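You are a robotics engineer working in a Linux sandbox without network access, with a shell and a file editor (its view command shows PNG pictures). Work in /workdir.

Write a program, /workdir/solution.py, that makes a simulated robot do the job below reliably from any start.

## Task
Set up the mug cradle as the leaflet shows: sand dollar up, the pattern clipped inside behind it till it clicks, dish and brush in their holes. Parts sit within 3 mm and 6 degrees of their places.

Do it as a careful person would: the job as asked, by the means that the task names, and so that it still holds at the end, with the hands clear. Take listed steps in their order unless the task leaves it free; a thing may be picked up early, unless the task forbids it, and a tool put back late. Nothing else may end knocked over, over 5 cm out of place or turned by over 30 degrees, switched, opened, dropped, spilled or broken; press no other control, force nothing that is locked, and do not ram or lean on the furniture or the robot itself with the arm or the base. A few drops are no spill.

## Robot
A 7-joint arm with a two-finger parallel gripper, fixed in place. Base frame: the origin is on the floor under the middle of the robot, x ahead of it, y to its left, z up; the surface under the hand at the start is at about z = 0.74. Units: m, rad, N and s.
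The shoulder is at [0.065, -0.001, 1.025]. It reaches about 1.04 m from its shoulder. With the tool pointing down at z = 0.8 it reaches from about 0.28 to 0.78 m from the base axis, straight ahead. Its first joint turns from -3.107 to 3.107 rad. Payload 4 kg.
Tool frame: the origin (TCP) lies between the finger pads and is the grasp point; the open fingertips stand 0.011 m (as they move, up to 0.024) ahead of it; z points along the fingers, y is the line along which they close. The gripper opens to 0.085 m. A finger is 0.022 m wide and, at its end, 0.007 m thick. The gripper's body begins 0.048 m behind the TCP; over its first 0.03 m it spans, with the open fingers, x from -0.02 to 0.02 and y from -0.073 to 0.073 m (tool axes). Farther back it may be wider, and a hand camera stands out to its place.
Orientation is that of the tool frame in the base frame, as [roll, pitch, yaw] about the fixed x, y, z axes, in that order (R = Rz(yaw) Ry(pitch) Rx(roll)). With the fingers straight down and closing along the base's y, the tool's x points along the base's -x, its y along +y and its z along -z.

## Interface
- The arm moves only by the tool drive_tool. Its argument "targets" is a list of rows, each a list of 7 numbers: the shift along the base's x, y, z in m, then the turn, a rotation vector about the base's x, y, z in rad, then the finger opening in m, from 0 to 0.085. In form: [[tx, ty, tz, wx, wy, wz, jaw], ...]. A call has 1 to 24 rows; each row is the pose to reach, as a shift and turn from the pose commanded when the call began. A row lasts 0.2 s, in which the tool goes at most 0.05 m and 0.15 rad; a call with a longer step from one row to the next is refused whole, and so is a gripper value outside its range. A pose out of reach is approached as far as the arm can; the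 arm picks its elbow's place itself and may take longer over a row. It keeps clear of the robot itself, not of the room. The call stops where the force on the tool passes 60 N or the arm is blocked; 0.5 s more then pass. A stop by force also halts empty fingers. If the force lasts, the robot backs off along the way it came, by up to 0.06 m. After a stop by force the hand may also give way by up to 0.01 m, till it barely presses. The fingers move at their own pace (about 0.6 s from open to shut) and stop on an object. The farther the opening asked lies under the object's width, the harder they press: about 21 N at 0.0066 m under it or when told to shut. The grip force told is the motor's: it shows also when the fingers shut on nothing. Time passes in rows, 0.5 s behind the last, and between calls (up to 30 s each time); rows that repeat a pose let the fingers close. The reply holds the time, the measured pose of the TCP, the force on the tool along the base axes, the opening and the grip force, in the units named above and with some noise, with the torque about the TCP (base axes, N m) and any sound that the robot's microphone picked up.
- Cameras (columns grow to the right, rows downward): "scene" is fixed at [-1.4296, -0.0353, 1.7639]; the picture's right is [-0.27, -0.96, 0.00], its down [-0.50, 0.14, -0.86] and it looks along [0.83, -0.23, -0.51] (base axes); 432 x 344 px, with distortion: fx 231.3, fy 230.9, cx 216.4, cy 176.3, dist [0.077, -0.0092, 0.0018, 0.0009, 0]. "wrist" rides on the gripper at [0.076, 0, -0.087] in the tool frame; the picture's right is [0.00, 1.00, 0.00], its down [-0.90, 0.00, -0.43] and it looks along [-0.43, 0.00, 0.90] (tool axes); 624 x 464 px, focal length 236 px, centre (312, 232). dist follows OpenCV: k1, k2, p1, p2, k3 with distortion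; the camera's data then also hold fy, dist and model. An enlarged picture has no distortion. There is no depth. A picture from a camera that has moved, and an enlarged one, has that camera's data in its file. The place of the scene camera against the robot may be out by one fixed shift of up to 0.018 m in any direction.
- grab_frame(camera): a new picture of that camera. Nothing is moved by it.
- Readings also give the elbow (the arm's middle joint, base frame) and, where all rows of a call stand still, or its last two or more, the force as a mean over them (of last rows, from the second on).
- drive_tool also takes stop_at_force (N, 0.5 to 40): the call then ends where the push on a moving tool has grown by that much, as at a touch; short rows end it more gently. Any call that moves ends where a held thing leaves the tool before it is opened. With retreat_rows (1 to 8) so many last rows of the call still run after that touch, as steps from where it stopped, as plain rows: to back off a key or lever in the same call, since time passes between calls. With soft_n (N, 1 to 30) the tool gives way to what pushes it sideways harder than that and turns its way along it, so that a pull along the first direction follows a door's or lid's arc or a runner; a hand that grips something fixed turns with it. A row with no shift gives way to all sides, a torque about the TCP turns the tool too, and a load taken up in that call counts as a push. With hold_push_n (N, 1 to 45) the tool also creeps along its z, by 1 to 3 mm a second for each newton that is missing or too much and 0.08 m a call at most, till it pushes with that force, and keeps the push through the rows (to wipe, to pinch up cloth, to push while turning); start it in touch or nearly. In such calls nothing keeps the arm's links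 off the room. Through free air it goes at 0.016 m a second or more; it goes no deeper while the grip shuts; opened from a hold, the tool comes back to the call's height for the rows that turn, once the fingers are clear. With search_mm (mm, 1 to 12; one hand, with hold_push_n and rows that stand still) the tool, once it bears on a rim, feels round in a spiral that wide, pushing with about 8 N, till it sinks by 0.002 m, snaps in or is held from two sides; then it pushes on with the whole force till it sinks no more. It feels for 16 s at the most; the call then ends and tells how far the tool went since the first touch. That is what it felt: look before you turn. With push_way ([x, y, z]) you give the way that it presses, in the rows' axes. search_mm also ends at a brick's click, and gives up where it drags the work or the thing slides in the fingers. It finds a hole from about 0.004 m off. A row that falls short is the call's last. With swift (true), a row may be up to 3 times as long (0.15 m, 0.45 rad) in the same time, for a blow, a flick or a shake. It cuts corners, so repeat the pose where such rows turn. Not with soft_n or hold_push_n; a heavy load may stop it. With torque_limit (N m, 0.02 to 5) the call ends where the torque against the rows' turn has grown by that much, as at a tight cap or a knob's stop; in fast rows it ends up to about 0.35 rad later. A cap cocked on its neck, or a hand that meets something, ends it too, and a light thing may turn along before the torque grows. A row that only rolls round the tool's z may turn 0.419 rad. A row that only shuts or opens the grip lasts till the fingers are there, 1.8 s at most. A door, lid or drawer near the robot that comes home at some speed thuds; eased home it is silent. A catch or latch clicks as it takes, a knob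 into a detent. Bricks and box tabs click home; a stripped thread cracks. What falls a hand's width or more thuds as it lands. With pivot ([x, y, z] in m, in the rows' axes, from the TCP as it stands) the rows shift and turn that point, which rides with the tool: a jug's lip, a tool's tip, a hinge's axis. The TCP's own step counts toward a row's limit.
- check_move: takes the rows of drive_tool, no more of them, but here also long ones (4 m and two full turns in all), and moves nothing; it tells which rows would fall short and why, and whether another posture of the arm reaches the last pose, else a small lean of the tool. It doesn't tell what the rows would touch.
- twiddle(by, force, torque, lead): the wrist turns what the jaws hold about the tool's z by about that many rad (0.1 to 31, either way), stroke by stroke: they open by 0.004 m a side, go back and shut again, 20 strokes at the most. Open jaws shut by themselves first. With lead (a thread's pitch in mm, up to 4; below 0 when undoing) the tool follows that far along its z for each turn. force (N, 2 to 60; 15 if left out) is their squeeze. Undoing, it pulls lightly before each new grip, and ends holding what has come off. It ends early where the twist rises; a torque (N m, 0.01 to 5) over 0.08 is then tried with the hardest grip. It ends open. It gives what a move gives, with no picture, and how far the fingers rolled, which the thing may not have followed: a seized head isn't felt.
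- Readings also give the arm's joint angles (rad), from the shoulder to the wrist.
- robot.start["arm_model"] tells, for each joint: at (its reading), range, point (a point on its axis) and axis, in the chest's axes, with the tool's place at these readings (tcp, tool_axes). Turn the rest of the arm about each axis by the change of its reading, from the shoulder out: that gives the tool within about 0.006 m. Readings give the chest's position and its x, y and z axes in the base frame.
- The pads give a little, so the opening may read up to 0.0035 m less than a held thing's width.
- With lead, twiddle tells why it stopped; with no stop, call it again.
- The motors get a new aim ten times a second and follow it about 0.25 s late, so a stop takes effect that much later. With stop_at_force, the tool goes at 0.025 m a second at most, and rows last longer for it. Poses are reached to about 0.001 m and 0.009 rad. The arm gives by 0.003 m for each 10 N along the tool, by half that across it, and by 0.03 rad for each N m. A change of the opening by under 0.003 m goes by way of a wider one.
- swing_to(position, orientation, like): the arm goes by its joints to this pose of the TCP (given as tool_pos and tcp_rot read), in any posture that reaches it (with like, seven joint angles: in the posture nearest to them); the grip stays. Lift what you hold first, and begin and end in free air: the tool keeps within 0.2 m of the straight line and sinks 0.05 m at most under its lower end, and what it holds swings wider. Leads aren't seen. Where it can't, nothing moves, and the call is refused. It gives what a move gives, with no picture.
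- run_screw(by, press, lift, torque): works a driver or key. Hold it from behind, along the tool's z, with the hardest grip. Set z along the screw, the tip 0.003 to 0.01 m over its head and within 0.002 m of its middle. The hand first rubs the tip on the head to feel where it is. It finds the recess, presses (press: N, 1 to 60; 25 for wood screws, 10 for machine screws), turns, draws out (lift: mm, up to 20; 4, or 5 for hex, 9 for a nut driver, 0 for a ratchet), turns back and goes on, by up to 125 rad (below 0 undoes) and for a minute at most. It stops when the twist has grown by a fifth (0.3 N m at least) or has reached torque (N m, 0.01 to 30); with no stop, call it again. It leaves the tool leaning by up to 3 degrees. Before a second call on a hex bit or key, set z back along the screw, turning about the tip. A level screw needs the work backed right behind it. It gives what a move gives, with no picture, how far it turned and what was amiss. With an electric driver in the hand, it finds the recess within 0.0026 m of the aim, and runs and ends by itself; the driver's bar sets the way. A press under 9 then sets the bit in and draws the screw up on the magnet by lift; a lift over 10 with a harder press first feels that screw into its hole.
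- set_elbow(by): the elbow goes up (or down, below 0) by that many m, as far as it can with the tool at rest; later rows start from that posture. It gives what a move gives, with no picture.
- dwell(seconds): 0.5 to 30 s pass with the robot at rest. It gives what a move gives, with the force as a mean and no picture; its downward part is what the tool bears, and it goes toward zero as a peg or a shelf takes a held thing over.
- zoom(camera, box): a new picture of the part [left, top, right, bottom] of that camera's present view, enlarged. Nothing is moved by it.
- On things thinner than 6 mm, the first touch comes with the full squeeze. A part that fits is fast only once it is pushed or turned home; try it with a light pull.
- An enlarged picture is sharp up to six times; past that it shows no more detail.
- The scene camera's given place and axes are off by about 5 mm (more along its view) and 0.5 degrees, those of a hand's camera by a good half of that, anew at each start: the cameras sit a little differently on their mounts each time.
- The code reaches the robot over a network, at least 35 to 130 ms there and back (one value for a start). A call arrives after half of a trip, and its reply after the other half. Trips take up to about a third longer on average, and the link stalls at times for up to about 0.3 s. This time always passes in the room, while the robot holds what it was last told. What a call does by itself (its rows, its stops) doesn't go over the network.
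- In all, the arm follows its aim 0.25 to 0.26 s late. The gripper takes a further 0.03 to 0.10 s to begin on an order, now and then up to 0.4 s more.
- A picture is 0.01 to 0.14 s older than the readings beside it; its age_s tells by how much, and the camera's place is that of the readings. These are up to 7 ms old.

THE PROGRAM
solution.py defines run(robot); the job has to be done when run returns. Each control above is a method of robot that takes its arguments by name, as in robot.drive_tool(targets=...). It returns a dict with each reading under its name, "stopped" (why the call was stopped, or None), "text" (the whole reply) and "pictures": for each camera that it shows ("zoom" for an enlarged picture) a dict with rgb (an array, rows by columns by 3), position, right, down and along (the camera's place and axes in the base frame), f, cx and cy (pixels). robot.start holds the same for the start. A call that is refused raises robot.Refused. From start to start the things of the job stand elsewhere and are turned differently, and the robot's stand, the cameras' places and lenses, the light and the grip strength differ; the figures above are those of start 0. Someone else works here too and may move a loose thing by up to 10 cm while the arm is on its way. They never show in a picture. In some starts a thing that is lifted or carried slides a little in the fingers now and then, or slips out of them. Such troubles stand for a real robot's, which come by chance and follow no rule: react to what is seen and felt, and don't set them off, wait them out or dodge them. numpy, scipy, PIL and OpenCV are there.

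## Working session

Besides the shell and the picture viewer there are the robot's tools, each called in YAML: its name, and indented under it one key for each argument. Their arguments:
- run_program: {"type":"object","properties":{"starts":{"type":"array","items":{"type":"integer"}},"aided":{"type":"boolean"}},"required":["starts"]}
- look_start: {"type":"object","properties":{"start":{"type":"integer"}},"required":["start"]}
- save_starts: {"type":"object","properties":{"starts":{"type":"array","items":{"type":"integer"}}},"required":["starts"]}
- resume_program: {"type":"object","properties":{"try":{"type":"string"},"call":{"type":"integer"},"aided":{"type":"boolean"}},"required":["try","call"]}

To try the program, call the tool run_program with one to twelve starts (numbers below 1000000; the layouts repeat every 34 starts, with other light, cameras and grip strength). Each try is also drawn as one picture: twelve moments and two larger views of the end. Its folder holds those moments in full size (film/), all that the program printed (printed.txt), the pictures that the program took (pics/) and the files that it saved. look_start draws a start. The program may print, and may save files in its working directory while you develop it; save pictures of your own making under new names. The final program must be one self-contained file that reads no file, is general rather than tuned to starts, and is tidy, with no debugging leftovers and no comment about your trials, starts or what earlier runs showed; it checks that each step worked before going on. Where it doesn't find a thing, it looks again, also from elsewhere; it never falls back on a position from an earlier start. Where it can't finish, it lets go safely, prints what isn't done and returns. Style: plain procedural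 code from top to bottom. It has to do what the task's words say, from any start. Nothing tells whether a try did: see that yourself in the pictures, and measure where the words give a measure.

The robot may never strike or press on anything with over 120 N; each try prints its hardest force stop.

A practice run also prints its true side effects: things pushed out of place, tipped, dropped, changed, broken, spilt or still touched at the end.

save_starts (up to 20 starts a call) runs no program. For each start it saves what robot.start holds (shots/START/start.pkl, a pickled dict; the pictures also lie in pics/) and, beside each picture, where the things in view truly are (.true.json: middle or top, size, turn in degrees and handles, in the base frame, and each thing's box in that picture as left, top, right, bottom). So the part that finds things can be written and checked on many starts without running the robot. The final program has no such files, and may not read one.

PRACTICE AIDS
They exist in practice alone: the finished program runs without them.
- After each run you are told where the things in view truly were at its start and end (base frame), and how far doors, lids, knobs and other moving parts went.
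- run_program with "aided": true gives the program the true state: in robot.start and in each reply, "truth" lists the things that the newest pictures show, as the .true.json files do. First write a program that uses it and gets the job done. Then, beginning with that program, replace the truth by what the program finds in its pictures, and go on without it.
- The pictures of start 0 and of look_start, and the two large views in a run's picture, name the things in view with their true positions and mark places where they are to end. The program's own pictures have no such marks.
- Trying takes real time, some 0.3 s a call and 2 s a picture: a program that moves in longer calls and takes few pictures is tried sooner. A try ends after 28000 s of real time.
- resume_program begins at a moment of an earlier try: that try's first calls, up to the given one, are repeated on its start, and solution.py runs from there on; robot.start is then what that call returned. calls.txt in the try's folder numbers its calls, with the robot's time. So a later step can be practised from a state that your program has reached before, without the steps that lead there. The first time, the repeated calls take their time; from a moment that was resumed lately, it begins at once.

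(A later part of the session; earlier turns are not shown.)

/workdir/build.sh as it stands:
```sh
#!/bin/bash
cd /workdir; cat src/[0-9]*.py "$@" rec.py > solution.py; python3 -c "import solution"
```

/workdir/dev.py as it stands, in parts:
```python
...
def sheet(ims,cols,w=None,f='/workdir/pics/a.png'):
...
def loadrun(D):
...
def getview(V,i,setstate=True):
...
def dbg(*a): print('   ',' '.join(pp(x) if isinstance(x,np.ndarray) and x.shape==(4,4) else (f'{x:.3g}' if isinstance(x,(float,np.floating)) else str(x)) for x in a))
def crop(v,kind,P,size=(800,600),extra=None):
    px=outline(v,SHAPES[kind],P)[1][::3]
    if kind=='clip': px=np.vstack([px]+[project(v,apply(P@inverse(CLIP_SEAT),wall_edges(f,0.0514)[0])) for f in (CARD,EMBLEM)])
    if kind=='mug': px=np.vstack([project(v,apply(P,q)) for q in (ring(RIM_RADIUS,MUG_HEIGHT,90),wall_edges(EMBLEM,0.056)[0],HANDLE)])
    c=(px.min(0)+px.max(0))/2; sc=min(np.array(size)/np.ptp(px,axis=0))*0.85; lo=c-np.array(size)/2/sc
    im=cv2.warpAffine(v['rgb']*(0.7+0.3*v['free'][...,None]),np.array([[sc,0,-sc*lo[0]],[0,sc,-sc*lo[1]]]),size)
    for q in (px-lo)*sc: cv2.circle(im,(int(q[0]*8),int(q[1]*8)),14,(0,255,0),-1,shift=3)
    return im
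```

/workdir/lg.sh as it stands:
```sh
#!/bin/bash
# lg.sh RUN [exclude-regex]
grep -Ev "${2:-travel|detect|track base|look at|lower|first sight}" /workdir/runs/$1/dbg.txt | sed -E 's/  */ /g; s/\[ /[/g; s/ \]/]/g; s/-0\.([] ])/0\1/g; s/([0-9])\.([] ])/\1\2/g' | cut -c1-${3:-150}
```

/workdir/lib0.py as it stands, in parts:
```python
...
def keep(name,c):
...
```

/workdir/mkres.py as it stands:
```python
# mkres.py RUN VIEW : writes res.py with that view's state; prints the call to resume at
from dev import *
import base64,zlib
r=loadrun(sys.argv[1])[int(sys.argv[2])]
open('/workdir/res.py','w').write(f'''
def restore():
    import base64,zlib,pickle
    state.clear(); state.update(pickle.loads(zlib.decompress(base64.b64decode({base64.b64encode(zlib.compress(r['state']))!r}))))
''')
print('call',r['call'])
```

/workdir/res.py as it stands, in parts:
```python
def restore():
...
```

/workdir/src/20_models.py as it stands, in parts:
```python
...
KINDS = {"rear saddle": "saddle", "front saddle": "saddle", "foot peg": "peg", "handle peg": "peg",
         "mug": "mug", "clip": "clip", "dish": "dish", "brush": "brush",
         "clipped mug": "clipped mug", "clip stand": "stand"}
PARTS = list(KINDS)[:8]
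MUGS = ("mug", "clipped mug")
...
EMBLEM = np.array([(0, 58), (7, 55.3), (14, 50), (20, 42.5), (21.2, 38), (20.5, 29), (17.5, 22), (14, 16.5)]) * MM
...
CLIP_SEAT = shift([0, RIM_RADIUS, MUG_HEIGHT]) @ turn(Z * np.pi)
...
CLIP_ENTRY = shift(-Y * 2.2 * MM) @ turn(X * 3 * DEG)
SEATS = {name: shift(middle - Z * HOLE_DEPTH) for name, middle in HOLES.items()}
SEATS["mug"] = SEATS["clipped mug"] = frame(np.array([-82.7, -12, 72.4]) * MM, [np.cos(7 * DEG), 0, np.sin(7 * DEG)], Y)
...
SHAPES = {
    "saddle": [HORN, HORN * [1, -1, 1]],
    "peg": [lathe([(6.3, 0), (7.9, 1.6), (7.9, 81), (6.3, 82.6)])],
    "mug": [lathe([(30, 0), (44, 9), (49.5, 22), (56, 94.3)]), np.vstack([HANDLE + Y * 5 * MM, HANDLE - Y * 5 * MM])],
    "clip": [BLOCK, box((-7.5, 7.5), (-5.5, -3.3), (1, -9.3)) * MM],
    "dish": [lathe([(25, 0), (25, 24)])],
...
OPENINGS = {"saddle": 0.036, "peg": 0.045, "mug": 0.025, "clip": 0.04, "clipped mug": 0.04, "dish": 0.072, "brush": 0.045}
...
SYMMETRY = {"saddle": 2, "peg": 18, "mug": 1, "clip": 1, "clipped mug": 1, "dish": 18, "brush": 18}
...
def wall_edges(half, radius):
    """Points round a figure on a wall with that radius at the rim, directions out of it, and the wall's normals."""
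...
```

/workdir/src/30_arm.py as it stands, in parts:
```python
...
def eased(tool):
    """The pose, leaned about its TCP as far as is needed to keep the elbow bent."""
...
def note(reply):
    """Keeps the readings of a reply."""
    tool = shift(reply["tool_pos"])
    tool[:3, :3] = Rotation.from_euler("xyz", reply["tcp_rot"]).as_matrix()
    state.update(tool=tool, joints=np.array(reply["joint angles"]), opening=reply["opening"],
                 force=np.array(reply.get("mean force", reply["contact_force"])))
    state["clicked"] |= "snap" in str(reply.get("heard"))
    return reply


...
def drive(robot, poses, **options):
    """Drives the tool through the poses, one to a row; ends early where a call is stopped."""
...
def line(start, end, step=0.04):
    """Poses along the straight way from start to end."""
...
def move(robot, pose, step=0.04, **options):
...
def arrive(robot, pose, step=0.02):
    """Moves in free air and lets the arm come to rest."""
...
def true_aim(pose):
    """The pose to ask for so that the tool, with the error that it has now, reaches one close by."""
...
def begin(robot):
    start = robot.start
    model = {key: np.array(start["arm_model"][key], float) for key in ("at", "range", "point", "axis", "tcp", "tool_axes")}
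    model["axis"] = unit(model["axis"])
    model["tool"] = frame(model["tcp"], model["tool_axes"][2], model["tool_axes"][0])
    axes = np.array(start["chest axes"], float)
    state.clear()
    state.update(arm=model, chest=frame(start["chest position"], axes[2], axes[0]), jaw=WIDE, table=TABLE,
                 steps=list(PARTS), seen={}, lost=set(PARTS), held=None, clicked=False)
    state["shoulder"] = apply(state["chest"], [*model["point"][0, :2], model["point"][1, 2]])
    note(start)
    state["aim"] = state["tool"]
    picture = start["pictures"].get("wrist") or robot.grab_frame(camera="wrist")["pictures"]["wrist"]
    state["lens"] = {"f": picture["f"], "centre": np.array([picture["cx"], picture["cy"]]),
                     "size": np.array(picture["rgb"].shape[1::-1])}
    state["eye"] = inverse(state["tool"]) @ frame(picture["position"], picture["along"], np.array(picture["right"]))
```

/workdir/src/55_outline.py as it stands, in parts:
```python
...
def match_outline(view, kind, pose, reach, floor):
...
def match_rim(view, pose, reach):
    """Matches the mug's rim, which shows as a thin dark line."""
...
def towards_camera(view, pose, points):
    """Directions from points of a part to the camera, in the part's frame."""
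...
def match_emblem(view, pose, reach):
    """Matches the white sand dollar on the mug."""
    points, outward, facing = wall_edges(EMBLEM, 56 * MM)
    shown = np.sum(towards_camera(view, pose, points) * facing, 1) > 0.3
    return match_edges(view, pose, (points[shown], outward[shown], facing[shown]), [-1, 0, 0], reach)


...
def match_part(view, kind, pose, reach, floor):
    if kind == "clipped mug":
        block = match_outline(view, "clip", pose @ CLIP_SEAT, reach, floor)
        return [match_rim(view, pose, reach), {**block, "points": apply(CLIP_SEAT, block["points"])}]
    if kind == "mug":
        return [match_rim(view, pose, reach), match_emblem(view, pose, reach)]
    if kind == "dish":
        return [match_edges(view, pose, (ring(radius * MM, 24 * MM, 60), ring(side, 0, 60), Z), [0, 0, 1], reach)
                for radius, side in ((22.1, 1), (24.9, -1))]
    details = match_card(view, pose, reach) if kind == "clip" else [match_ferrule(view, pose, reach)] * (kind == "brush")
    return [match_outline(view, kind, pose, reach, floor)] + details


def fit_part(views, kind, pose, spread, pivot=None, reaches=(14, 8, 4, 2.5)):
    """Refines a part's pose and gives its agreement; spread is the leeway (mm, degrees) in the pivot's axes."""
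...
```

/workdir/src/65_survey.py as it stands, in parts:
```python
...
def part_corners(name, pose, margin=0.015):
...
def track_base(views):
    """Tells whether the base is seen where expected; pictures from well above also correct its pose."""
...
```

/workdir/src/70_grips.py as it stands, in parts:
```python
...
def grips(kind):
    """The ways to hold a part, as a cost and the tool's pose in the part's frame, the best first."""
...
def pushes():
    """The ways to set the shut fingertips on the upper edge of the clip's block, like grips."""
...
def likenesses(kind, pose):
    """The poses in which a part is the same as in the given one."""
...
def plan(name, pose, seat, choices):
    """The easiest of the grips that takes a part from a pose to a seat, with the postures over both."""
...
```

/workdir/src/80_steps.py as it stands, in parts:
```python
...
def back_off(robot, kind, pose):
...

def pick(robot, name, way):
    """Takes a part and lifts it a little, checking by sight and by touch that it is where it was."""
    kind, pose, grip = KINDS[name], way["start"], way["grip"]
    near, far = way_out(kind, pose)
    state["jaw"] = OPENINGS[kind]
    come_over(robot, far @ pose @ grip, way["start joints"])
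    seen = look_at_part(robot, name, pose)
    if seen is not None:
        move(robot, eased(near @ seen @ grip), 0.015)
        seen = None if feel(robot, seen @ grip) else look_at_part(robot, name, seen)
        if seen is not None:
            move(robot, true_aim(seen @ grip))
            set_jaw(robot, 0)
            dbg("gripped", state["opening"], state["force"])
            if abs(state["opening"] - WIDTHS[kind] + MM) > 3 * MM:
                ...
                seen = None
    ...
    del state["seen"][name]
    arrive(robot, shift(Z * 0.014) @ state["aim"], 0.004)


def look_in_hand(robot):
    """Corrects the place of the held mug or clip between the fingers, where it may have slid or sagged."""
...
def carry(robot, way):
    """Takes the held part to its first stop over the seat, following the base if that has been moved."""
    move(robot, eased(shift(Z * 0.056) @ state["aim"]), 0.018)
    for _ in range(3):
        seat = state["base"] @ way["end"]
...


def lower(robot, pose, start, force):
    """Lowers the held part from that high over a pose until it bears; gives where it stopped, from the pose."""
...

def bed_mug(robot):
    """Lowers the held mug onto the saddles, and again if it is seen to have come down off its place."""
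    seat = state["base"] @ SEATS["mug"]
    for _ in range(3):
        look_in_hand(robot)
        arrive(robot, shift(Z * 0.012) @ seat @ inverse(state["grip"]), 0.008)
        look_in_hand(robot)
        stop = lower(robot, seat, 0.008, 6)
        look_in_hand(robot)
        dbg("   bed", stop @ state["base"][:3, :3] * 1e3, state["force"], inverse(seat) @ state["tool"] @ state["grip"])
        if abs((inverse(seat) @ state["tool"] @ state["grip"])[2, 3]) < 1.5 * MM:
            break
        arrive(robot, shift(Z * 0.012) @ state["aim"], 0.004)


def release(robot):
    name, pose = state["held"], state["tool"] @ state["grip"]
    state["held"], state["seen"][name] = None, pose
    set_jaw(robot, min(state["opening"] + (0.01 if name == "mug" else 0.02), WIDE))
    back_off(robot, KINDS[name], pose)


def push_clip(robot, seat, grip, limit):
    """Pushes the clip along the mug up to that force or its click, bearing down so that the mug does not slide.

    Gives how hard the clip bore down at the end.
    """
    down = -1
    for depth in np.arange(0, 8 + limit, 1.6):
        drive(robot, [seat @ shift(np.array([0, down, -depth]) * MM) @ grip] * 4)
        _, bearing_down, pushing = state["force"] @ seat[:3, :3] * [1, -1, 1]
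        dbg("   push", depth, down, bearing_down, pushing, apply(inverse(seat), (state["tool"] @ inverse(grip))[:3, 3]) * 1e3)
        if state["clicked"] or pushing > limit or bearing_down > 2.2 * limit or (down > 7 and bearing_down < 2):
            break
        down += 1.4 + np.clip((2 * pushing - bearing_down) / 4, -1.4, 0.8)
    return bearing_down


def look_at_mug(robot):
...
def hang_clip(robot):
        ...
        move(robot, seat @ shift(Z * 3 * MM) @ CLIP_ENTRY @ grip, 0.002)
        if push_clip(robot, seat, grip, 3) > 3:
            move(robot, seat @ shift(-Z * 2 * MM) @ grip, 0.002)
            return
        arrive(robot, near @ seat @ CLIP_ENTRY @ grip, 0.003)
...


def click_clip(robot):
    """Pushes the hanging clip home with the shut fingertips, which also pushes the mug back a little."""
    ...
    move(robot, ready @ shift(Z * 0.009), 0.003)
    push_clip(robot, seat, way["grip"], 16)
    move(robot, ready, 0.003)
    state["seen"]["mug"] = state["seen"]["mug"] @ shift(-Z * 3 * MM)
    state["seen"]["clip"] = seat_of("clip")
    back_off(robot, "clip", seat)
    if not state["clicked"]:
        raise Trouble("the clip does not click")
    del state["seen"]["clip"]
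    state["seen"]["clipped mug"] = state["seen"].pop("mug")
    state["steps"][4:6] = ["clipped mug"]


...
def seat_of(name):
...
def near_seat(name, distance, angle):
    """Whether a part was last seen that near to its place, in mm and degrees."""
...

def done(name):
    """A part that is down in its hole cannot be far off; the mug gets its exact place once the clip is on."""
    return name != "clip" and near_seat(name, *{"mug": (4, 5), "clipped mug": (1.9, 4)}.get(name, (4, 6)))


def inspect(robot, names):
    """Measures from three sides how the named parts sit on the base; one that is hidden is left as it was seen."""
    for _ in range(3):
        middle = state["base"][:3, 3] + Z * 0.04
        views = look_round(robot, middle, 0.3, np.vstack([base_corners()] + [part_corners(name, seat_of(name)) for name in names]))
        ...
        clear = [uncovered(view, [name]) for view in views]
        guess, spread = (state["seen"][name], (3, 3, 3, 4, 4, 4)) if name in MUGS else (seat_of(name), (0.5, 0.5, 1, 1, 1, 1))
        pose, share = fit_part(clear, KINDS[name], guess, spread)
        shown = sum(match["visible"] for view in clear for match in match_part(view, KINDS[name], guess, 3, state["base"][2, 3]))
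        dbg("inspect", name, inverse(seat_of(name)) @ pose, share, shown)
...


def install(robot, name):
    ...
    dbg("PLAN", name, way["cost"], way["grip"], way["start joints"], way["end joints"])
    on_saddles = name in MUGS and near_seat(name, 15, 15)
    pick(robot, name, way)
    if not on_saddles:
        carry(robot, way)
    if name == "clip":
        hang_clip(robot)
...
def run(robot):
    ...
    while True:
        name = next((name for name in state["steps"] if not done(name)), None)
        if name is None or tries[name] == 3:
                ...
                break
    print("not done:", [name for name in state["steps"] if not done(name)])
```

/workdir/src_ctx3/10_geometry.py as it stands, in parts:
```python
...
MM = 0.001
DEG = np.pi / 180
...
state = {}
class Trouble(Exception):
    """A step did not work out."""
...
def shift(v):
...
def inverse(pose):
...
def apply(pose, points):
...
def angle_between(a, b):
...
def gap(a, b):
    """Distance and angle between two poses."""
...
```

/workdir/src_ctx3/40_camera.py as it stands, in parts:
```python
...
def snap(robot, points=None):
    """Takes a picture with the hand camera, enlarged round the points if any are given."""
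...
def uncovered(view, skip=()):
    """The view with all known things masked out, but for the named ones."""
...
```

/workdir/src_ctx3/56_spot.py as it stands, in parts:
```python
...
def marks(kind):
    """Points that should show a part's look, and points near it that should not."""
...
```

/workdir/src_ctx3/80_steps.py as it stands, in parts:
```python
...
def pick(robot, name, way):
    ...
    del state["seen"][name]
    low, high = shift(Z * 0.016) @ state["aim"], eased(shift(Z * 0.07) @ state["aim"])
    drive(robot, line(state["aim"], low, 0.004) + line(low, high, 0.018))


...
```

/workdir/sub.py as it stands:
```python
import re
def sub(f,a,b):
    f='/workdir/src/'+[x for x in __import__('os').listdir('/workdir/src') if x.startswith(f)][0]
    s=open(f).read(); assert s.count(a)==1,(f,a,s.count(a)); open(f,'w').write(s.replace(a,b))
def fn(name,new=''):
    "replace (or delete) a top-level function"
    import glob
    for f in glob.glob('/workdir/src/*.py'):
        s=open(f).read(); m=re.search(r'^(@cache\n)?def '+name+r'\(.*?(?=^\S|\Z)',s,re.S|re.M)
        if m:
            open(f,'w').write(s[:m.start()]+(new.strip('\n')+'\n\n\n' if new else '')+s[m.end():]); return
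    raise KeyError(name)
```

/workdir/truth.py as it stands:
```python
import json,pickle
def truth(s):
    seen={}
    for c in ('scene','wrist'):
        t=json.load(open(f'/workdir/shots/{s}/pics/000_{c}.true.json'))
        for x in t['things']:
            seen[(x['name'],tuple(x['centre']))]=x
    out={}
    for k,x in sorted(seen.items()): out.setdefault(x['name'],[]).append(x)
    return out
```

resume_program:
  try: "026_start12"
  call: 180
  aided: true

```text
start 12: the program ran to its end; ended at 324 s after 16 calls; force stops 0; side effects: none; picture: runs/027_start12/film.png
truly, at the start (base frame, m): cradle base middle [0.332, 0.42, 0.75], turned -127.0 degrees; notched saddle middle [0.0, 0.652, 0.779], turned -33.0 degrees; red peg middle [0.081, 0.529, 0.787], turned -33.0 degrees; notched saddle middle [0.05, 0.62, 0.779], turned -33.0 degrees; red peg middle [0.146, 0.63, 0.787], turned -33.0 degrees; frosted glass mug middle [0.488, 0.233, 0.805], turned -27.0 degrees; paint dish middle [0.446, 0.127, 0.77], turned -47.0 degrees; chubby blue brush middle [0.511, 0.065, 0.821], turned -47.0 degrees; pattern clip middle [0.641, 0.206, 0.816], turned -47.0 degrees; mug board middle [0.512, 0.188, 0.789], turned -47.0 degrees
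truly, at the end (base frame, m): cradle base middle [0.332, 0.42, 0.75], turned -128.0 degrees; notched saddle middle [0.323, 0.428, 0.784], turned -128.0 degrees; red peg middle [0.405, 0.386, 0.791], turned -60.0 degrees; notched saddle middle [0.355, 0.469, 0.783], turned -128.0 degrees; red peg middle [0.38, 0.502, 0.792], turned -41.0 degrees; frosted glass mug middle [0.365, 0.449, 0.837], turned 143.0 degrees; paint dish middle [0.445, 0.127, 0.77], turned -47.0 degrees; chubby blue brush middle [0.51, 0.064, 0.821], turned -47.0 degrees; pattern clip middle [0.337, 0.446, 0.89], turned 143.0 degrees; leaflet middle [0.539, 0.618, 0.873], turned -49.0 degrees; mug board middle [0.512, 0.188, 0.789], turned -47.0 degrees; cradle parts board middle [0.058, 0.615, 0.749], turned -33.0 degrees
[ 11.05 -13.27] [  0.14 -18.83   9.05] [  0.1  -11.95] None
[  9.55 -12.14] [  0.43 -17.62   8.06] [  0.11 -11.87] None
[  8.06 -11.  ] [  0.71 -14.06   5.27] [ -0.18 -11.42] None
[ 6.56 -9.87] [  1.03 -12.07   4.18] [ -0.2  -11.11] None
[ 5.06 -8.74] [ 0.41 -8.19  1.11] [ -0.15 -10.35] None
[ 3.56 -7.61] [ 0.42 -6.6   1.05] [ 0.16 -8.92] None
[ 2.07 -6.48] [ 0.68 -4.18  0.77] [-0.34 -7.63] None
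[ 0.57 -5.35] [ 0.68 -2.93  0.32] [-0.58 -5.8 ] None
[-0.93 -4.21] [-0.09 -0.08 -0.04] [-0.51 -4.53] None
[-2.43 -3.08] [0.22 0.06 0.14] [-1.83 -3.03] None
[-3.92 -1.95] [-0.12  0.11 -0.19] [-3.51 -1.85] None
[-5.42 -0.82] [ 0.13 -0.2  -0.19] [-4.19 -0.78] None
[-6.92  0.31] [ 0.27 -0.11  0.29] [-6.05  0.47] None
[-8.42  1.44] [ 0.08 -0.11  0.  ] [-8.35  0.59] None
[-9.92  2.58] [ 0.08  0.05 -0.11] [-8.91  1.87] None
[-11.41   3.71] [ 0.07 -0.1   0.15] [-11.22   2.52] None
```

```bash
cd /workdir && sed -i "s/if kind=='mug': px=/if kind in MUGS: px=/" dev.py && cat > t.py <<'EOF'
from dev import *
ims=[]
for R,ids in (('026_start10',(51,56,57,58,68)),('026_start0',(51,52)),('026_start12',(52,54))):
    V=loadrun(R)
    for i in ids:
        v=getview(V,i); P=state['seen'].get('clipped mug')
        if P is None: P=v['tool']@state['grip']
        ims.append(crop(v,'clipped mug',P,(430,330)))
sheet(ims,3)
EOF
python3 t.py
```

```text
(no output)
```

View /workdir/pics/a.png

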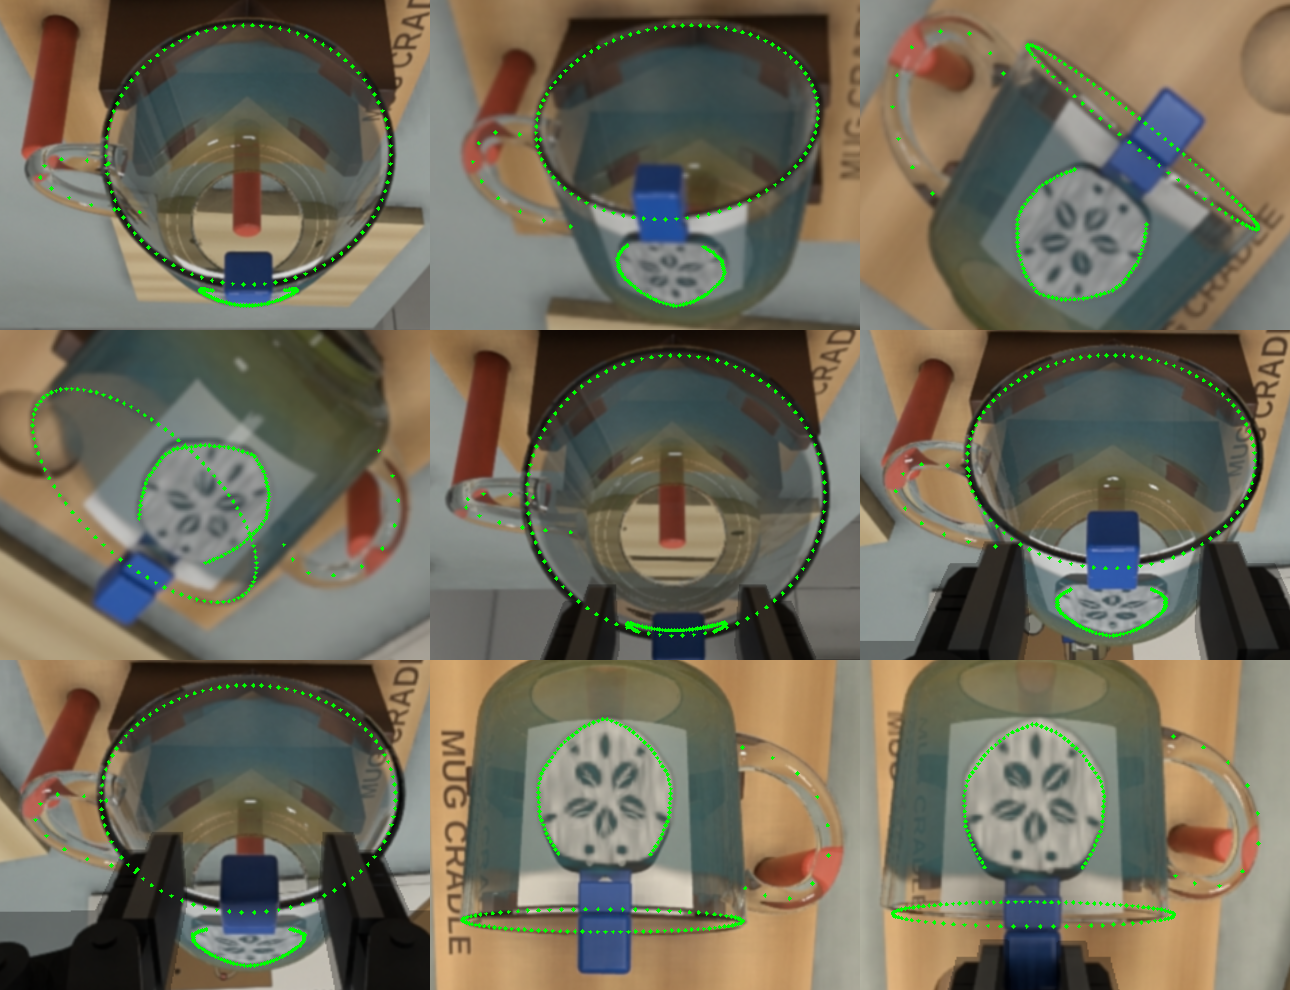

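```bash
cd /workdir && cat > t.py <<'EOF'
from dev import *
import dev
def mk(feats):
    def mp(view,kind,pose,reach,floor):
        out=[]
        if 'r' in feats: out.append(match_rim(view,pose,reach))
        if 'e' in feats: out.append(match_emblem(view,pose,reach))
        if 'b' in feats and kind=='clipped mug':
            block = match_outline(view, "clip", pose @ CLIP_SEAT, reach, floor); out.append({**block, "points": apply(CLIP_SEAT, block["points"])})
        return out
    return mp
res={}
for R in ['026_start10','026_start0','021_start1','021_start5','021_start7','021_start11','021_start9','021_start0']:
    V=loadrun(R); i=0
    while i<len(V):
        r=V[i]; st=pickle.loads(r['state']); n=3 if r['who'][-2]=='inspect' else 1
        m=[x for x in r['truth'] or [] if x['name']=='frosted glass mug']
        if m and m[0].get('tilt',0)>80 and m[0]['centre'][2]<0.839 and st['held'] in(None,'clip') and (n==3 or (r['who'][-1]=='look_at_part' and (r['who'][-2] in('look_at_mug','clip_on') or ('clipped mug' in st['seen'] and abs(r['opening']-0.04)<0.002)))):
            vs=[getview(V,k) for k in range(i,i+n)]; kind='clipped mug' if st['clicked'] else 'mug'
            if n==3: dev.dbg=lambda *a:0; track_base(vs)
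            seat=state['base']@SEATS['mug']; vs=[uncovered(v,['mug','clip','clipped mug']) for v in vs]
            tr=apply(inverse(state['base']),m[0]['centre'])[0]*1e3+35.9; row=[]
            for feats in ('r','e','re','reb'):
                dev.match_part=mk(feats)
                try: P,sh=fit_part(vs,kind,seat,(0.5,0.3,4,0.3,0.3,3))
                except Exception: P,sh=seat,0
                e=(inverse(seat)@P)[2,3]*1e3-tr; row.append(f'{feats} {e:5.1f} {sh:.2f}')
                if sh>0.3: res.setdefault((kind,n,feats),[]).append(e)
            print(R[2:],i,n,kind[:4],f'true {tr:4.1f} view {towards_camera(vs[0],seat,Z*0.094+Y*0.05)[2]:5.2f} |',' | '.join(row))
        i+=n
for k,e in sorted(res.items()): print(k,len(e),f'{np.mean(e):.2f} {np.std(e):.2f} {abs(np.array(e)).max():.1f}')
EOF
python3 t.py > /tmp/o.txt; grep " 1 clip" /tmp/o.txt; tail -16 /tmp/o.txt
```

```text
6_start10 51 1 clip true -2.8 view  0.97 | r   0.0 0.99 | e   2.8 0.00 | re   0.0 0.99 | reb   0.2 0.99
6_start10 52 1 clip true -2.8 view  1.00 | r   0.0 0.90 | e   2.8 0.00 | re   0.0 0.90 | reb  -0.1 0.91
6_start10 59 1 clip true  0.9 view  0.97 | r   0.7 1.00 | e  -0.9 0.00 | re   0.7 1.00 | reb   0.9 1.00
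6_start10 60 1 clip true  0.9 view  1.00 | r   0.4 0.89 | e  -0.9 0.00 | re   0.4 0.89 | reb   0.3 0.97
6_start10 67 1 clip true  5.3 view  0.98 | r   0.2 0.96 | e  -5.3 0.00 | re   0.2 0.96 | reb   0.5 0.96
6_start10 68 1 clip true  5.3 view  1.00 | r  -0.3 0.89 | e  -5.3 0.00 | re  -0.3 0.89 | reb  -0.6 0.89
6_start0 51 1 clip true -2.2 view  0.84 | r   0.1 0.96 | e   0.1 1.00 | re  -0.1 0.99 | reb  -0.0 0.89
6_start0 52 1 clip true -2.2 view  0.89 | r   0.2 0.93 | e   0.5 0.98 | re   0.1 0.96 | reb   0.2 0.84
6_start0 59 1 clip true -3.0 view  0.84 | r   0.5 0.98 | e   0.6 1.00 | re   0.4 0.99 | reb   0.4 0.87
6_start0 60 1 clip true -3.0 view  0.90 | r   0.7 0.93 | e   1.6 0.98 | re   0.7 0.94 | reb   0.8 0.96
('clipped mug', 1, 'e') 4 0.72 0.55 1.6
('clipped mug', 1, 'r') 10 0.25 0.30 0.7
('clipped mug', 1, 're') 10 0.22 0.32 0.7
('clipped mug', 1, 'reb') 10 0.27 0.41 0.9
('clipped mug', 3, 'e') 17 -0.84 0.33 1.4
('clipped mug', 3, 'r') 16 0.63 0.58 1.9
('clipped mug', 3, 're') 17 -0.83 0.35 1.4
('clipped mug', 3, 'reb') 17 -0.80 0.50 1.6
('mug', 1, 'e') 2 -0.89 0.91 1.8
('mug', 1, 'r') 15 -0.02 0.30 0.5
('mug', 1, 're') 16 -0.13 0.52 1.8
('mug', 1, 'reb') 16 -0.13 0.52 1.8
('mug', 3, 'e') 7 -0.87 0.34 1.5
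('mug', 3, 'r') 7 0.12 0.44 1.0
('mug', 3, 're') 7 -0.89 0.32 1.5
('mug', 3, 'reb') 7 -0.89 0.32 1.5
```

```bash
cd /workdir && cat > e.py <<'EOF'
from sub import *
sub('55','''    if kind == "clipped mug":
        block = match_outline(view, "clip", pose @ CLIP_SEAT, reach, floor)
        return [match_rim(view, pose, reach), {**block, "points": apply(CLIP_SEAT, block["points"])}]
    if kind == "mug":''','''    if kind in MUGS:''')
sub('55','wall_edges(EMBLEM, 56 * MM)','wall_edges(EMBLEM + [0, 0.7 * MM], 55.7 * MM)')
sub('30','''    state["clicked"] |= "snap" in str(reply.get("heard"))
''','''    sound = str(reply.get("heard"))
    if "snap" in sound or "pop" in sound:
        state["clicked"] = sound.rfind("snap") > sound.rfind("pop")
''')
fn('look_at_part','''
def fit_resting(views, name, pose):
    """Fits a part that rests about at a pose; a mug on the saddles can only slide along them and roll."""
    kind = KINDS[name]
    views = [uncovered(view, [name, "clip stand", *(("mug", "clip") if name in ("mug", "clip") else ())]) for view in views]
    if on_saddles(name):
        return fit_part(views, kind, pose, (0.6, 0.3, 4, 0.3, 0.3, 3), pose)
    spin = 3 if kind not in MUGS and (SYMMETRY[kind] <= 2 or pose[2, 2] < 0.7) else 0
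    return fit_part(views, kind, pose, (3, 3, 0, 0, 0, spin), shift(apply(pose, marks(kind)[0].mean(0))))


def look_at_part(robot, name, pose):
    """The corrected pose of a resting part, or None where it is not seen there."""
    fitted, share = fit_resting([snap(robot, part_corners(name, pose))], name, pose)
    dbg("look at", name, inverse(pose) @ fitted, share)
    return fitted if share > 0.4 and gap(pose, fitted)[0] < (0.012 if share > 0.7 else 0.006) else None
''')
sub('80','''def pick(robot, name, way):
    """Takes a part and lifts it a little,''','''def take(robot, name, way):
    """Takes hold of a part,''')
sub('80','''    arrive(robot, shift(Z * 0.014) @ state["aim"], 0.004)
''','')
sub('80','''    move(robot, eased(shift(Z * 0.056) @ state["aim"]), 0.018)
''','''    low, high = shift(Z * 0.016) @ state["aim"], eased(shift(Z * 0.07) @ state["aim"])
    drive(robot, line(state["aim"], low, 0.004) + line(low, high, 0.018))
''')
fn('bed_mug','''
def bed_mug(robot):
    """Lowers the held mug onto the saddles, leaving room behind it if the clip is still to be pushed on."""
    seat = state["base"] @ SEATS["mug"] @ shift(Z * (0 if state["clicked"] else 2 * MM))
    for height in (0.03, 0.012):
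        look_in_hand(robot)
        arrive(robot, eased(shift(Z * height) @ seat @ inverse(state["grip"])), 0.008)
    look_in_hand(robot)
    stop = lower(robot, seat, 0.008, 6)
    dbg("   bed", stop @ state["base"][:3, :3] * 1e3, state["force"])
    if stop[2] > 6 * MM:
        raise Trouble("the mug does not come down onto its saddles")
    state["grip"] = inverse(state["tool"]) @ seat


def shunt_mug(robot):
    """Slides the held mug along the saddles to its place, a little to and fro so that they end upright."""
    seat = state["base"] @ SEATS["mug"]
    tool = true_aim(seat @ inverse(state["grip"]))
    way = seat[:3, 2] * np.sign((tool - state["aim"])[:3, 3] @ seat[:3, 2])
    stops = [state["aim"]] + [shift(way * beyond * MM) @ tool for beyond in (3.5, -2.8, 2.1, -1.4, 0.7, 0)]
    drive(robot, [pose for a, b in zip(stops, stops[1:]) for pose in line(a, b, 0.002) + [b]])
    dbg("   shunt", inverse(seat) @ state["tool"] @ state["grip"], state["force"])
    state["grip"] = inverse(state["tool"]) @ seat
''')
sub('80','''    down = -1
    for depth in np.arange(0, 8 + limit, 1.6):
        drive(robot, [seat @ shift(np.array([0, down, -depth]) * MM) @ grip] * 4)''','''    down, depth = -0.5, -1
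    while depth < 8 + limit:
        drive(robot, [seat @ shift(np.array([0, down, -depth]) * MM) @ grip] * 4)''')
sub('80','''        if state["clicked"] or pushing > limit or bearing_down > 2.2 * limit or (down > 7 and bearing_down < 2):
            break
        down += 1.4 + np.clip((2 * pushing - bearing_down) / 4, -1.4, 0.8)
''','''        if state["clicked"] or pushing > limit or bearing_down > 2 * limit + 3 or down > 7 + bearing_down:
            break
        share = np.clip(0.5 + (2 * pushing + 1.5 - bearing_down) / 9, 0.1, 0.9)
        down, depth = down + 3 * share, depth + 3 * (1 - share)
    move(robot, seat @ shift(np.array([0, -1, 0.6 * pushing - depth]) * MM) @ grip, 0.001)
''')
sub('80','''            move(robot, seat @ shift(-Z * 2 * MM) @ grip, 0.002)
''','')
sub('80','''    state["seen"]["mug"] = state["seen"]["mug"] @ shift(-Z * 3 * MM)
    state["seen"]["clip"] = seat_of("clip")
    back_off(robot, "clip", seat)
''','''    state["jaw"] = OPENINGS["clip"]
    back_off(robot, "clip", seat)
    state["seen"]["mug"] = state["seen"]["mug"] @ shift(-Z * 3 * MM)
    look_at_mug(robot)
    state["seen"]["clip"] = seat_of("clip")
''')
sub('80','''def done(name):''','''def on_saddles(name):
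    return name in MUGS and near_seat(name, 20, 15)


def done(name):''')
sub('80','''{"mug": (4, 5), "clipped mug": (1.9, 4)}''','''{"mug": (6, 5), "clipped mug": (1.8, 4)}''')
sub('80','''        guess, spread = (state["seen"][name], (3, 3, 3, 4, 4, 4)) if name in MUGS else (seat_of(name), (0.5, 0.5, 1, 1, 1, 1))
        pose, share = fit_part(clear, KINDS[name], guess, spread)
''','''        guess = state["seen"][name] if name in MUGS else seat_of(name)
        pose, share = fit_resting(views, name, guess) if name in MUGS else fit_part(clear, KINDS[name], guess, (0.5, 0.5, 1, 1, 1, 1))
''')
sub('80','''    on_saddles = name in MUGS and near_seat(name, 15, 15)
    pick(robot, name, way)
    if not on_saddles:
        carry(robot, way)
    if name == "clip":''','''    bedded = on_saddles(name)
    take(robot, name, way)
    if not bedded:
        carry(robot, way)
    if bedded:
        shunt_mug(robot)
    elif name == "clip":''')
EOF
python3 e.py; cat > x.py <<'EOF'
def tru(tag):
    T={x['name']:x for x in _TRUE['now']}; B=inverse(state['base'])
    m,c=[apply(B,T[n]['centre'])[0]*1e3 for n in('frosted glass mug','pattern clip')]
    n='clipped mug' if 'clipped mug' in state['seen'] else 'mug'
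    print(tag,f"true {m+35.9:.1f} clip {c-m:.1f} est {(inverse(seat_of(n))@state['seen'][n])[2,3]*1e3:.1f}",state['clicked'])
def run(robot):
    restore(); state['seen']['mug']=seat_of('mug')
    click_clip(robot); tru('click')
    name='clipped mug'; keep=SEATS['mug']
    for off in (0,4,0,-3,0):
        SEATS['mug']=keep@shift(Z*off*MM)
        way = plan(name, state["seen"][name], seat_of(name), grips(KINDS[name]))
        take(robot,name,way); shunt_mug(robot); release(robot)
        state['seen'][name]=look_at_part(robot,name,state['seen'][name]); tru(f'shunt {off}')
EOF
python3 mkres.py 026_start12 51; ./build.sh res.py x.py
```

```text
call 168
```

resume_program:
  try: "026_start12"
  call: 168
  aided: true

```text
start 12: the program ran to its end; ended at 404 s after 74 calls; force stops 0; side effects: none; picture: runs/028_start12/film.png
truly, at the start (base frame, m): cradle base middle [0.332, 0.42, 0.75], turned -127.0 degrees; notched saddle middle [0.0, 0.652, 0.779], turned -33.0 degrees; red peg middle [0.081, 0.529, 0.787], turned -33.0 degrees; notched saddle middle [0.05, 0.62, 0.779], turned -33.0 degrees; red peg middle [0.146, 0.63, 0.787], turned -33.0 degrees; frosted glass mug middle [0.488, 0.233, 0.805], turned -27.0 degrees; paint dish middle [0.446, 0.127, 0.77], turned -47.0 degrees; chubby blue brush middle [0.511, 0.065, 0.821], turned -47.0 degrees; pattern clip middle [0.641, 0.206, 0.816], turned -47.0 degrees; mug board middle [0.512, 0.188, 0.789], turned -47.0 degrees
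truly, at the end (base frame, m): cradle base middle [0.332, 0.42, 0.75], turned -128.0 degrees; notched saddle middle [0.322, 0.428, 0.783], turned -128.0 degrees; red peg middle [0.405, 0.386, 0.791], turned -60.0 degrees; notched saddle middle [0.354, 0.469, 0.783], turned -128.0 degrees; frosted glass mug middle [0.361, 0.444, 0.837], turned 142.0 degrees; paint dish middle [0.445, 0.127, 0.77], turned -47.0 degrees; chubby blue brush middle [0.51, 0.064, 0.821], turned -47.0 degrees; pattern clip middle [0.331, 0.438, 0.887], turned 143.0 degrees; leaflet middle [0.539, 0.618, 0.873], turned -49.0 degrees; mug board middle [0.512, 0.188, 0.789], turned -47.0 degrees; cradle parts board middle [0.058, 0.615, 0.749], turned -33.0 degrees
click true -6.1 clip 19.4 est -6.4 True
shunt 0 true -1.1 clip 18.0 est -2.2 True
shunt 4 true 6.7 clip 19.4 est 6.3 True
shunt 0 true 2.5 clip 19.4 est 3.0 True
shunt -3 true -1.1 clip 20.2 est -1.4 False
shunt 0 true -1.1 clip 23.0 est -1.7 False
```

```bash
cd /workdir && ./lg.sh 028_start12 'travel|detect|look at|gripped' 110 | head -40
```

```text
[c0 v-1] PLAN push 2.162 [0 -29.5 24.9] [-180 72 -90] [1.05 0.27 0 1.81 0.03 0.87 -0.15]
[c6 v1] push -1 -0.5 0.1257 -0.2805 [0.53 -0.51 -0.66]
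[c7 v1] push 0.2289 1.271 1.383 1.291 [0.79 0.75 -1.43]
[c8 v1] push 0.8291 3.671 4.279 2.499 [0.51 1.49 -1.61]
[c9 v1] push 1.589 5.911 8.333 3.579 [0.64 1.55 -2.86]
[c10 v1] push 2.981 7.519 10.06 4.052 [0.78 1.66 -3.43]
[c11 v1] push 4.633 8.867 13.11 6.49 [0.78 1.88 -4.89]
[c12 v1] push 5.675 10.82 15.17 6.715 [0.53 1.33 -5.71]
[c13 v1] push 7.256 12.24 18.72 9.005 [0.59 1.29 -7.47]
[c14 v1] push 8.492 14.01 21.39 10.39 [0.72 0.9 -8.65]
[c14 v1] ! ['heard: snap']
[c15 v1] push 9.692 15.81 24.97 12.06 [0.75 1.14 -9.62]
[c27 v4] shunt [0.7 1 0.3] [0.1 -0.2 0.1] [1.4 0.5 2.4]
[c38 v7] shunt [-0.1 -0.2 1.7] [0 0 0.1] [-0.1 0 -0.9]
[c49 v10] shunt [0.7 1.5 0.1] [0.3 0 0.4] [0.2 -1.3 3.2]
[c59 v13] ! ['heard: pop']
[c60 v13] shunt [0.4 0.2 0.1] [-0.2 0 0.5] [0 -1.3 2.3]
[c71 v16] shunt [-0.2 0.1 0.9] [0.2 0.1 0.1] [0 0.8 1.8]
```

```bash
cd /workdir && cat > x.py <<'EOF'
def tru(tag):
    T={x['name']:x for x in _TRUE['now']}; B=inverse(state['base'])
    m,c=[apply(B,T[n]['centre'])[0]*1e3 for n in('frosted glass mug','pattern clip')]
    n='clipped mug' if 'clipped mug' in state['seen'] else 'mug'
    print(tag,f"true {m+35.9:.1f} clip {c-m:.1f} est {(inverse(seat_of(n))@state['seen'][n])[2,3]*1e3:.1f}",state['clicked'],[(round(apply(B,x['centre'])[0]*1e3,1).item(),x['tilt']) for x in _TRUE['now'] if x['name'] in('notched saddle','red peg')])
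def run(robot):
    restore(); state['seen']['mug']=seat_of('mug')
    look_at_mug(robot); tru('before')
    seat=seat_of("clip"); g=min(pushes(),key=lambda p:gap(seat@p[1],state["tool"])[1])[1]
    state["jaw"] = 0
    ready = seat @ g @ shift(-Z * 0.012)
    arrive(robot, ready)
    at=lambda down,depth: seat @ shift(np.array([0, down, -depth]) * MM) @ g
    for k in (1,1.2,1.4):
        stops=[state["aim"],at(-1,-1),at(3,0.5),at(12*k,10*k),at(12*k,10*k),at(-1,3*k),ready]
        r=drive(robot,[p for a,b in zip(stops,stops[1:]) for p in line(a,b,0.004)])
        print(k,r.get('heard'))
        if state['clicked']: break
    state["jaw"]=0.04
    back_off(robot,'clip',seat)
    look_at_mug(robot); tru('after')
EOF
./build.sh res.py x.py
```

```text
(no output)
```

resume_program:
  try: "026_start12"
  call: 168
  aided: true

```text
start 12: the program ran to its end; ended at 299 s after 6 calls; force stops 0; side effects: none; picture: runs/029_start12/film.png
truly, at the start (base frame, m): cradle base middle [0.332, 0.42, 0.75], turned -127.0 degrees; notched saddle middle [0.0, 0.652, 0.779], turned -33.0 degrees; red peg middle [0.081, 0.529, 0.787], turned -33.0 degrees; notched saddle middle [0.05, 0.62, 0.779], turned -33.0 degrees; red peg middle [0.146, 0.63, 0.787], turned -33.0 degrees; frosted glass mug middle [0.488, 0.233, 0.805], turned -27.0 degrees; paint dish middle [0.446, 0.127, 0.77], turned -47.0 degrees; chubby blue brush middle [0.511, 0.065, 0.821], turned -47.0 degrees; pattern clip middle [0.641, 0.206, 0.816], turned -47.0 degrees; mug board middle [0.512, 0.188, 0.789], turned -47.0 degrees
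truly, at the end (base frame, m): cradle base middle [0.332, 0.42, 0.75], turned -128.0 degrees; notched saddle middle [0.323, 0.427, 0.783], turned -128.0 degrees; red peg middle [0.405, 0.386, 0.791], turned -60.0 degrees; notched saddle middle [0.354, 0.469, 0.783], turned -128.0 degrees; red peg middle [0.381, 0.503, 0.792], turned -41.0 degrees; frosted glass mug middle [0.362, 0.445, 0.837], turned 143.0 degrees; paint dish middle [0.445, 0.127, 0.77], turned -47.0 degrees; chubby blue brush middle [0.51, 0.064, 0.821], turned -47.0 degrees; pattern clip middle [0.334, 0.442, 0.889], turned 143.0 degrees; leaflet middle [0.539, 0.618, 0.873], turned -49.0 degrees; mug board middle [0.512, 0.188, 0.789], turned -47.0 degrees; cradle parts board middle [0.058, 0.615, 0.749], turned -33.0 degrees
before true -1.1 clip 20.2 est -1.0 False [(-0.4, 0), (-17.7, 0), (-52.6, 0), (-92.4, 0)]
1 None
1.2 snap
after true -2.5 clip 19.4 est -2.7 True [(-0.4, 0), (-17.7, 0), (-52.6, 0), (-96.0, 6)]
```

```bash
cd /workdir && python3 mkres.py 026_start10 50; ./build.sh res.py x.py
```

```text
call 170
```

resume_program:
  try: "026_start10"
  call: 170
  aided: true

```text
start 10: the program ran to its end; ended at 301 s after 7 calls; force stops 0; side effects: none; picture: runs/030_start10/film.png
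truly, at the start (base frame, m): cradle base middle [0.317, 0.416, 0.75], turned -45.0 degrees; notched saddle middle [0.014, 0.696, 0.779], turned -50.0 degrees; red peg middle [0.054, 0.554, 0.787], turned -50.0 degrees; notched saddle middle [0.052, 0.65, 0.779], turned -50.0 degrees; red peg middle [0.147, 0.631, 0.787], turned -50.0 degrees; frosted glass mug middle [0.511, 0.264, 0.805], turned -27.0 degrees; paint dish middle [0.468, 0.158, 0.77], turned -47.0 degrees; chubby blue brush middle [0.533, 0.096, 0.821], turned -47.0 degrees; pattern clip middle [0.676, 0.243, 0.798], turned -46.0 degrees; mug board middle [0.535, 0.22, 0.789], turned -47.0 degrees; leaflet middle [0.542, 0.612, 0.873], turned -46.0 degrees
truly, at the end (base frame, m): cradle base middle [0.317, 0.416, 0.75], turned -45.0 degrees; notched saddle middle [0.309, 0.407, 0.784], turned 135.0 degrees; red peg middle [0.359, 0.483, 0.791], turned -75.0 degrees; notched saddle middle [0.272, 0.444, 0.783], turned -45.0 degrees; red peg middle [0.244, 0.472, 0.791], turned -55.0 degrees; frosted glass mug middle [0.297, 0.447, 0.837], turned -135.0 degrees; paint dish middle [0.468, 0.158, 0.77], turned -47.0 degrees; chubby blue brush middle [0.533, 0.096, 0.821], turned -47.0 degrees; pattern clip middle [0.297, 0.419, 0.889], turned -135.0 degrees; mug board middle [0.535, 0.22, 0.789], turned -47.0 degrees; leaflet middle [0.542, 0.612, 0.873], turned -46.0 degrees
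before true 0.7 clip 19.8 est 0.5 False [(0.9, 2), (-18.3, 0), (-52.9, 1), (-91.7, 0)]
1 None
1.2 None
1.4 None
after true -0.7 clip 19.8 est -1.5 False [(0.2, 1), (-18.3, 0), (-52.1, 0), (-91.7, 0)]
```

```bash
cd /workdir && cat > e.py <<'EOF'
from sub import *
fn('shunt_mug')
fn('bed_mug','''
def bed_mug(robot):
    """Lowers the held mug onto the saddles, leaving room behind it if the clip is still to be pushed on."""
    seat = state["base"] @ SEATS["mug"] @ shift(Z * (0 if state["clicked"] else PUSH_ROOM))
    for height in (0.016, 0.012):
        look_in_hand(robot)
        arrive(robot, eased(shift(Z * height) @ seat @ inverse(state["grip"])), 0.008)
    look_in_hand(robot)
    stop = lower(robot, seat, 0.008, 6)
    dbg("   bed", stop @ state["base"][:3, :3] * 1e3, state["force"])
    if stop[2] > 8 * MM:
        raise Trouble("the mug does not come down onto its saddles")
    state["grip"] = inverse(state["tool"]) @ seat
''')
sub('20','''SEATS = {name''','''# Pushing it home moves the mug back by about this much.
PUSH_ROOM = 3 * MM
SEATS = {name''')
fn('push_clip','''
def push_clip(robot, seat, grip, first, limit):
    """Pushes the clip along the mug till it clicks or the force is at the limit; gives how hard it bore down.

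    It bears down twice as hard as it pushes, or the mug would slide. The first stroke is that many mm long.
    """
    def at(down, depth):
        return seat @ shift(np.array([0, down, -depth]) * MM) @ grip

    down, depth = first + 1, first - 1
    while True:
        drive(robot, line(state["aim"], at(down, depth), 0.0031) + [at(down, depth)] * 3)
        _, bearing_down, pushing = state["force"] @ seat[:3, :3] * [1, -1, 1]
        dbg("   push", depth, down, bearing_down, pushing, apply(inverse(seat), (state["tool"] @ inverse(grip))[:3, 3]) * 1e3)
        if state["clicked"] or max(pushing, bearing_down / 2 - 1.5, depth - 6) > limit or down > 8 + bearing_down:
            break
        share = np.clip(0.4 + (2 * pushing - bearing_down) / 9, 0.1, 0.9)
        down, depth = down + 3 * share, depth + 3 * (1 - share)
    move(robot, at(-1, depth - 0.6 * pushing), 0.0025)
    return bearing_down
''')
sub('80','push_clip(robot, seat, grip, 3) > 3','push_clip(robot, seat, grip, 0.5, 3) > 3')
sub('80','push_clip(robot, seat, way["grip"], 16)','push_clip(robot, seat, way["grip"], 8, 16)')
sub('80','''    if not bedded:
        carry(robot, way)
    if bedded:
        shunt_mug(robot)
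    elif name == "clip":''','''    if bedded:
        arrive(robot, shift(Z * 0.014) @ state["aim"], 0.004)
    else:
        carry(robot, way)
    if name == "clip":''')
sub('80','''    del state["seen"]["clip"]
    state["seen"]["clipped mug"] = state["seen"].pop("mug")
    state["steps"][4:6] = ["clipped mug"]
''','')
sub('80','''def inspect(''','''def steps():
    """The leaflet's steps; mug and clip count as one thing for as long as the clip is fast."""
    seen, lost = state["seen"], state["lost"]
    old, new = MUGS if state["clicked"] else MUGS[::-1]
    if old in seen:
        seen[new] = seen.pop(old)
        seen["clip"] = seen[new] @ CLIP_SEAT
        if old in lost:
            lost ^= {old, new}
    if not state["clicked"]:
        return PARTS
    seen.pop("clip", None)
    return [*PARTS[:4], "clipped mug", *PARTS[6:]]


def inspect(''')
sub('30','steps=list(PARTS), seen','seen')
sub('80','middle = state["base"][:3, 3] + Z * 0.04','middle = apply(state["base"], [-0.08, 0, 0.04])')
sub('80','''    if name == "clip":
        click_clip(robot)
    elif name in (*MUGS, "brush") or look_at_part(robot, name, state["seen"][name]) is None:
        inspect(robot, state["steps"][:state["steps"].index(name) + 1])''','''    if name == "clip":
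        click_clip(robot)
    if name in (*MUGS, "clip", "brush") or look_at_part(robot, name, state["seen"][name]) is None:
        inspect(robot, [other for other in steps() if other != "clip" and near_seat(other, 20, 15)])''')
sub('80','''next((name for name in state["steps"]''','''next((name for name in steps()''')
sub('80','''[name for name in state["steps"]''','''[name for name in steps()''')
fn('near_seat','''
def near_seat(name, distance, angle, ahead=0):
    """Whether a part was last seen that near, in mm and degrees, to its place or to one ahead of it."""
    if name in state["lost"] or name not in state["seen"]:
        return False
    kind, pose = KINDS[name], state["seen"][name]
    seat = min(likenesses(kind, seat_of(name) @ shift(Z * ahead)), key=lambda twin: gap(twin, pose)[1])
    turned = gap(seat, pose)[1] if SYMMETRY[kind] <= 2 else angle_between(seat[:3, 2], pose[:3, 2])
    return np.linalg.norm(apply(pose - seat, np.vstack(SHAPES[kind]).mean(0))) < distance * MM and turned < angle * DEG
''')
fn('done','''
def done(name):
    if name == "mug":
        return near_seat(name, 3.5, 4, PUSH_ROOM) or (on_saddles(name) and near_seat("clip", 8, 15))
    return name != "clip" and near_seat(name, 1.9 if name in MUGS else 3, 4)
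''')
EOF
python3 e.py; ./build.sh; python3 -c "
from dev import *
for k in SHAPES: print(k,np.vstack(SHAPES[k]).mean(0)*1e3)"
```

```text
saddle [ 0.   -0.   29.46]
peg [ 0.   0.  41.3]
mug [ 9.08  0.   34.58]
clip [ 0.   -0.55  7.36]
dish [ 0. -0. 12.]
brush [  0.     0.   105.14]
stand [ -0.   0. -40.]
clipped mug [ 6.77 13.85 52.07]
```

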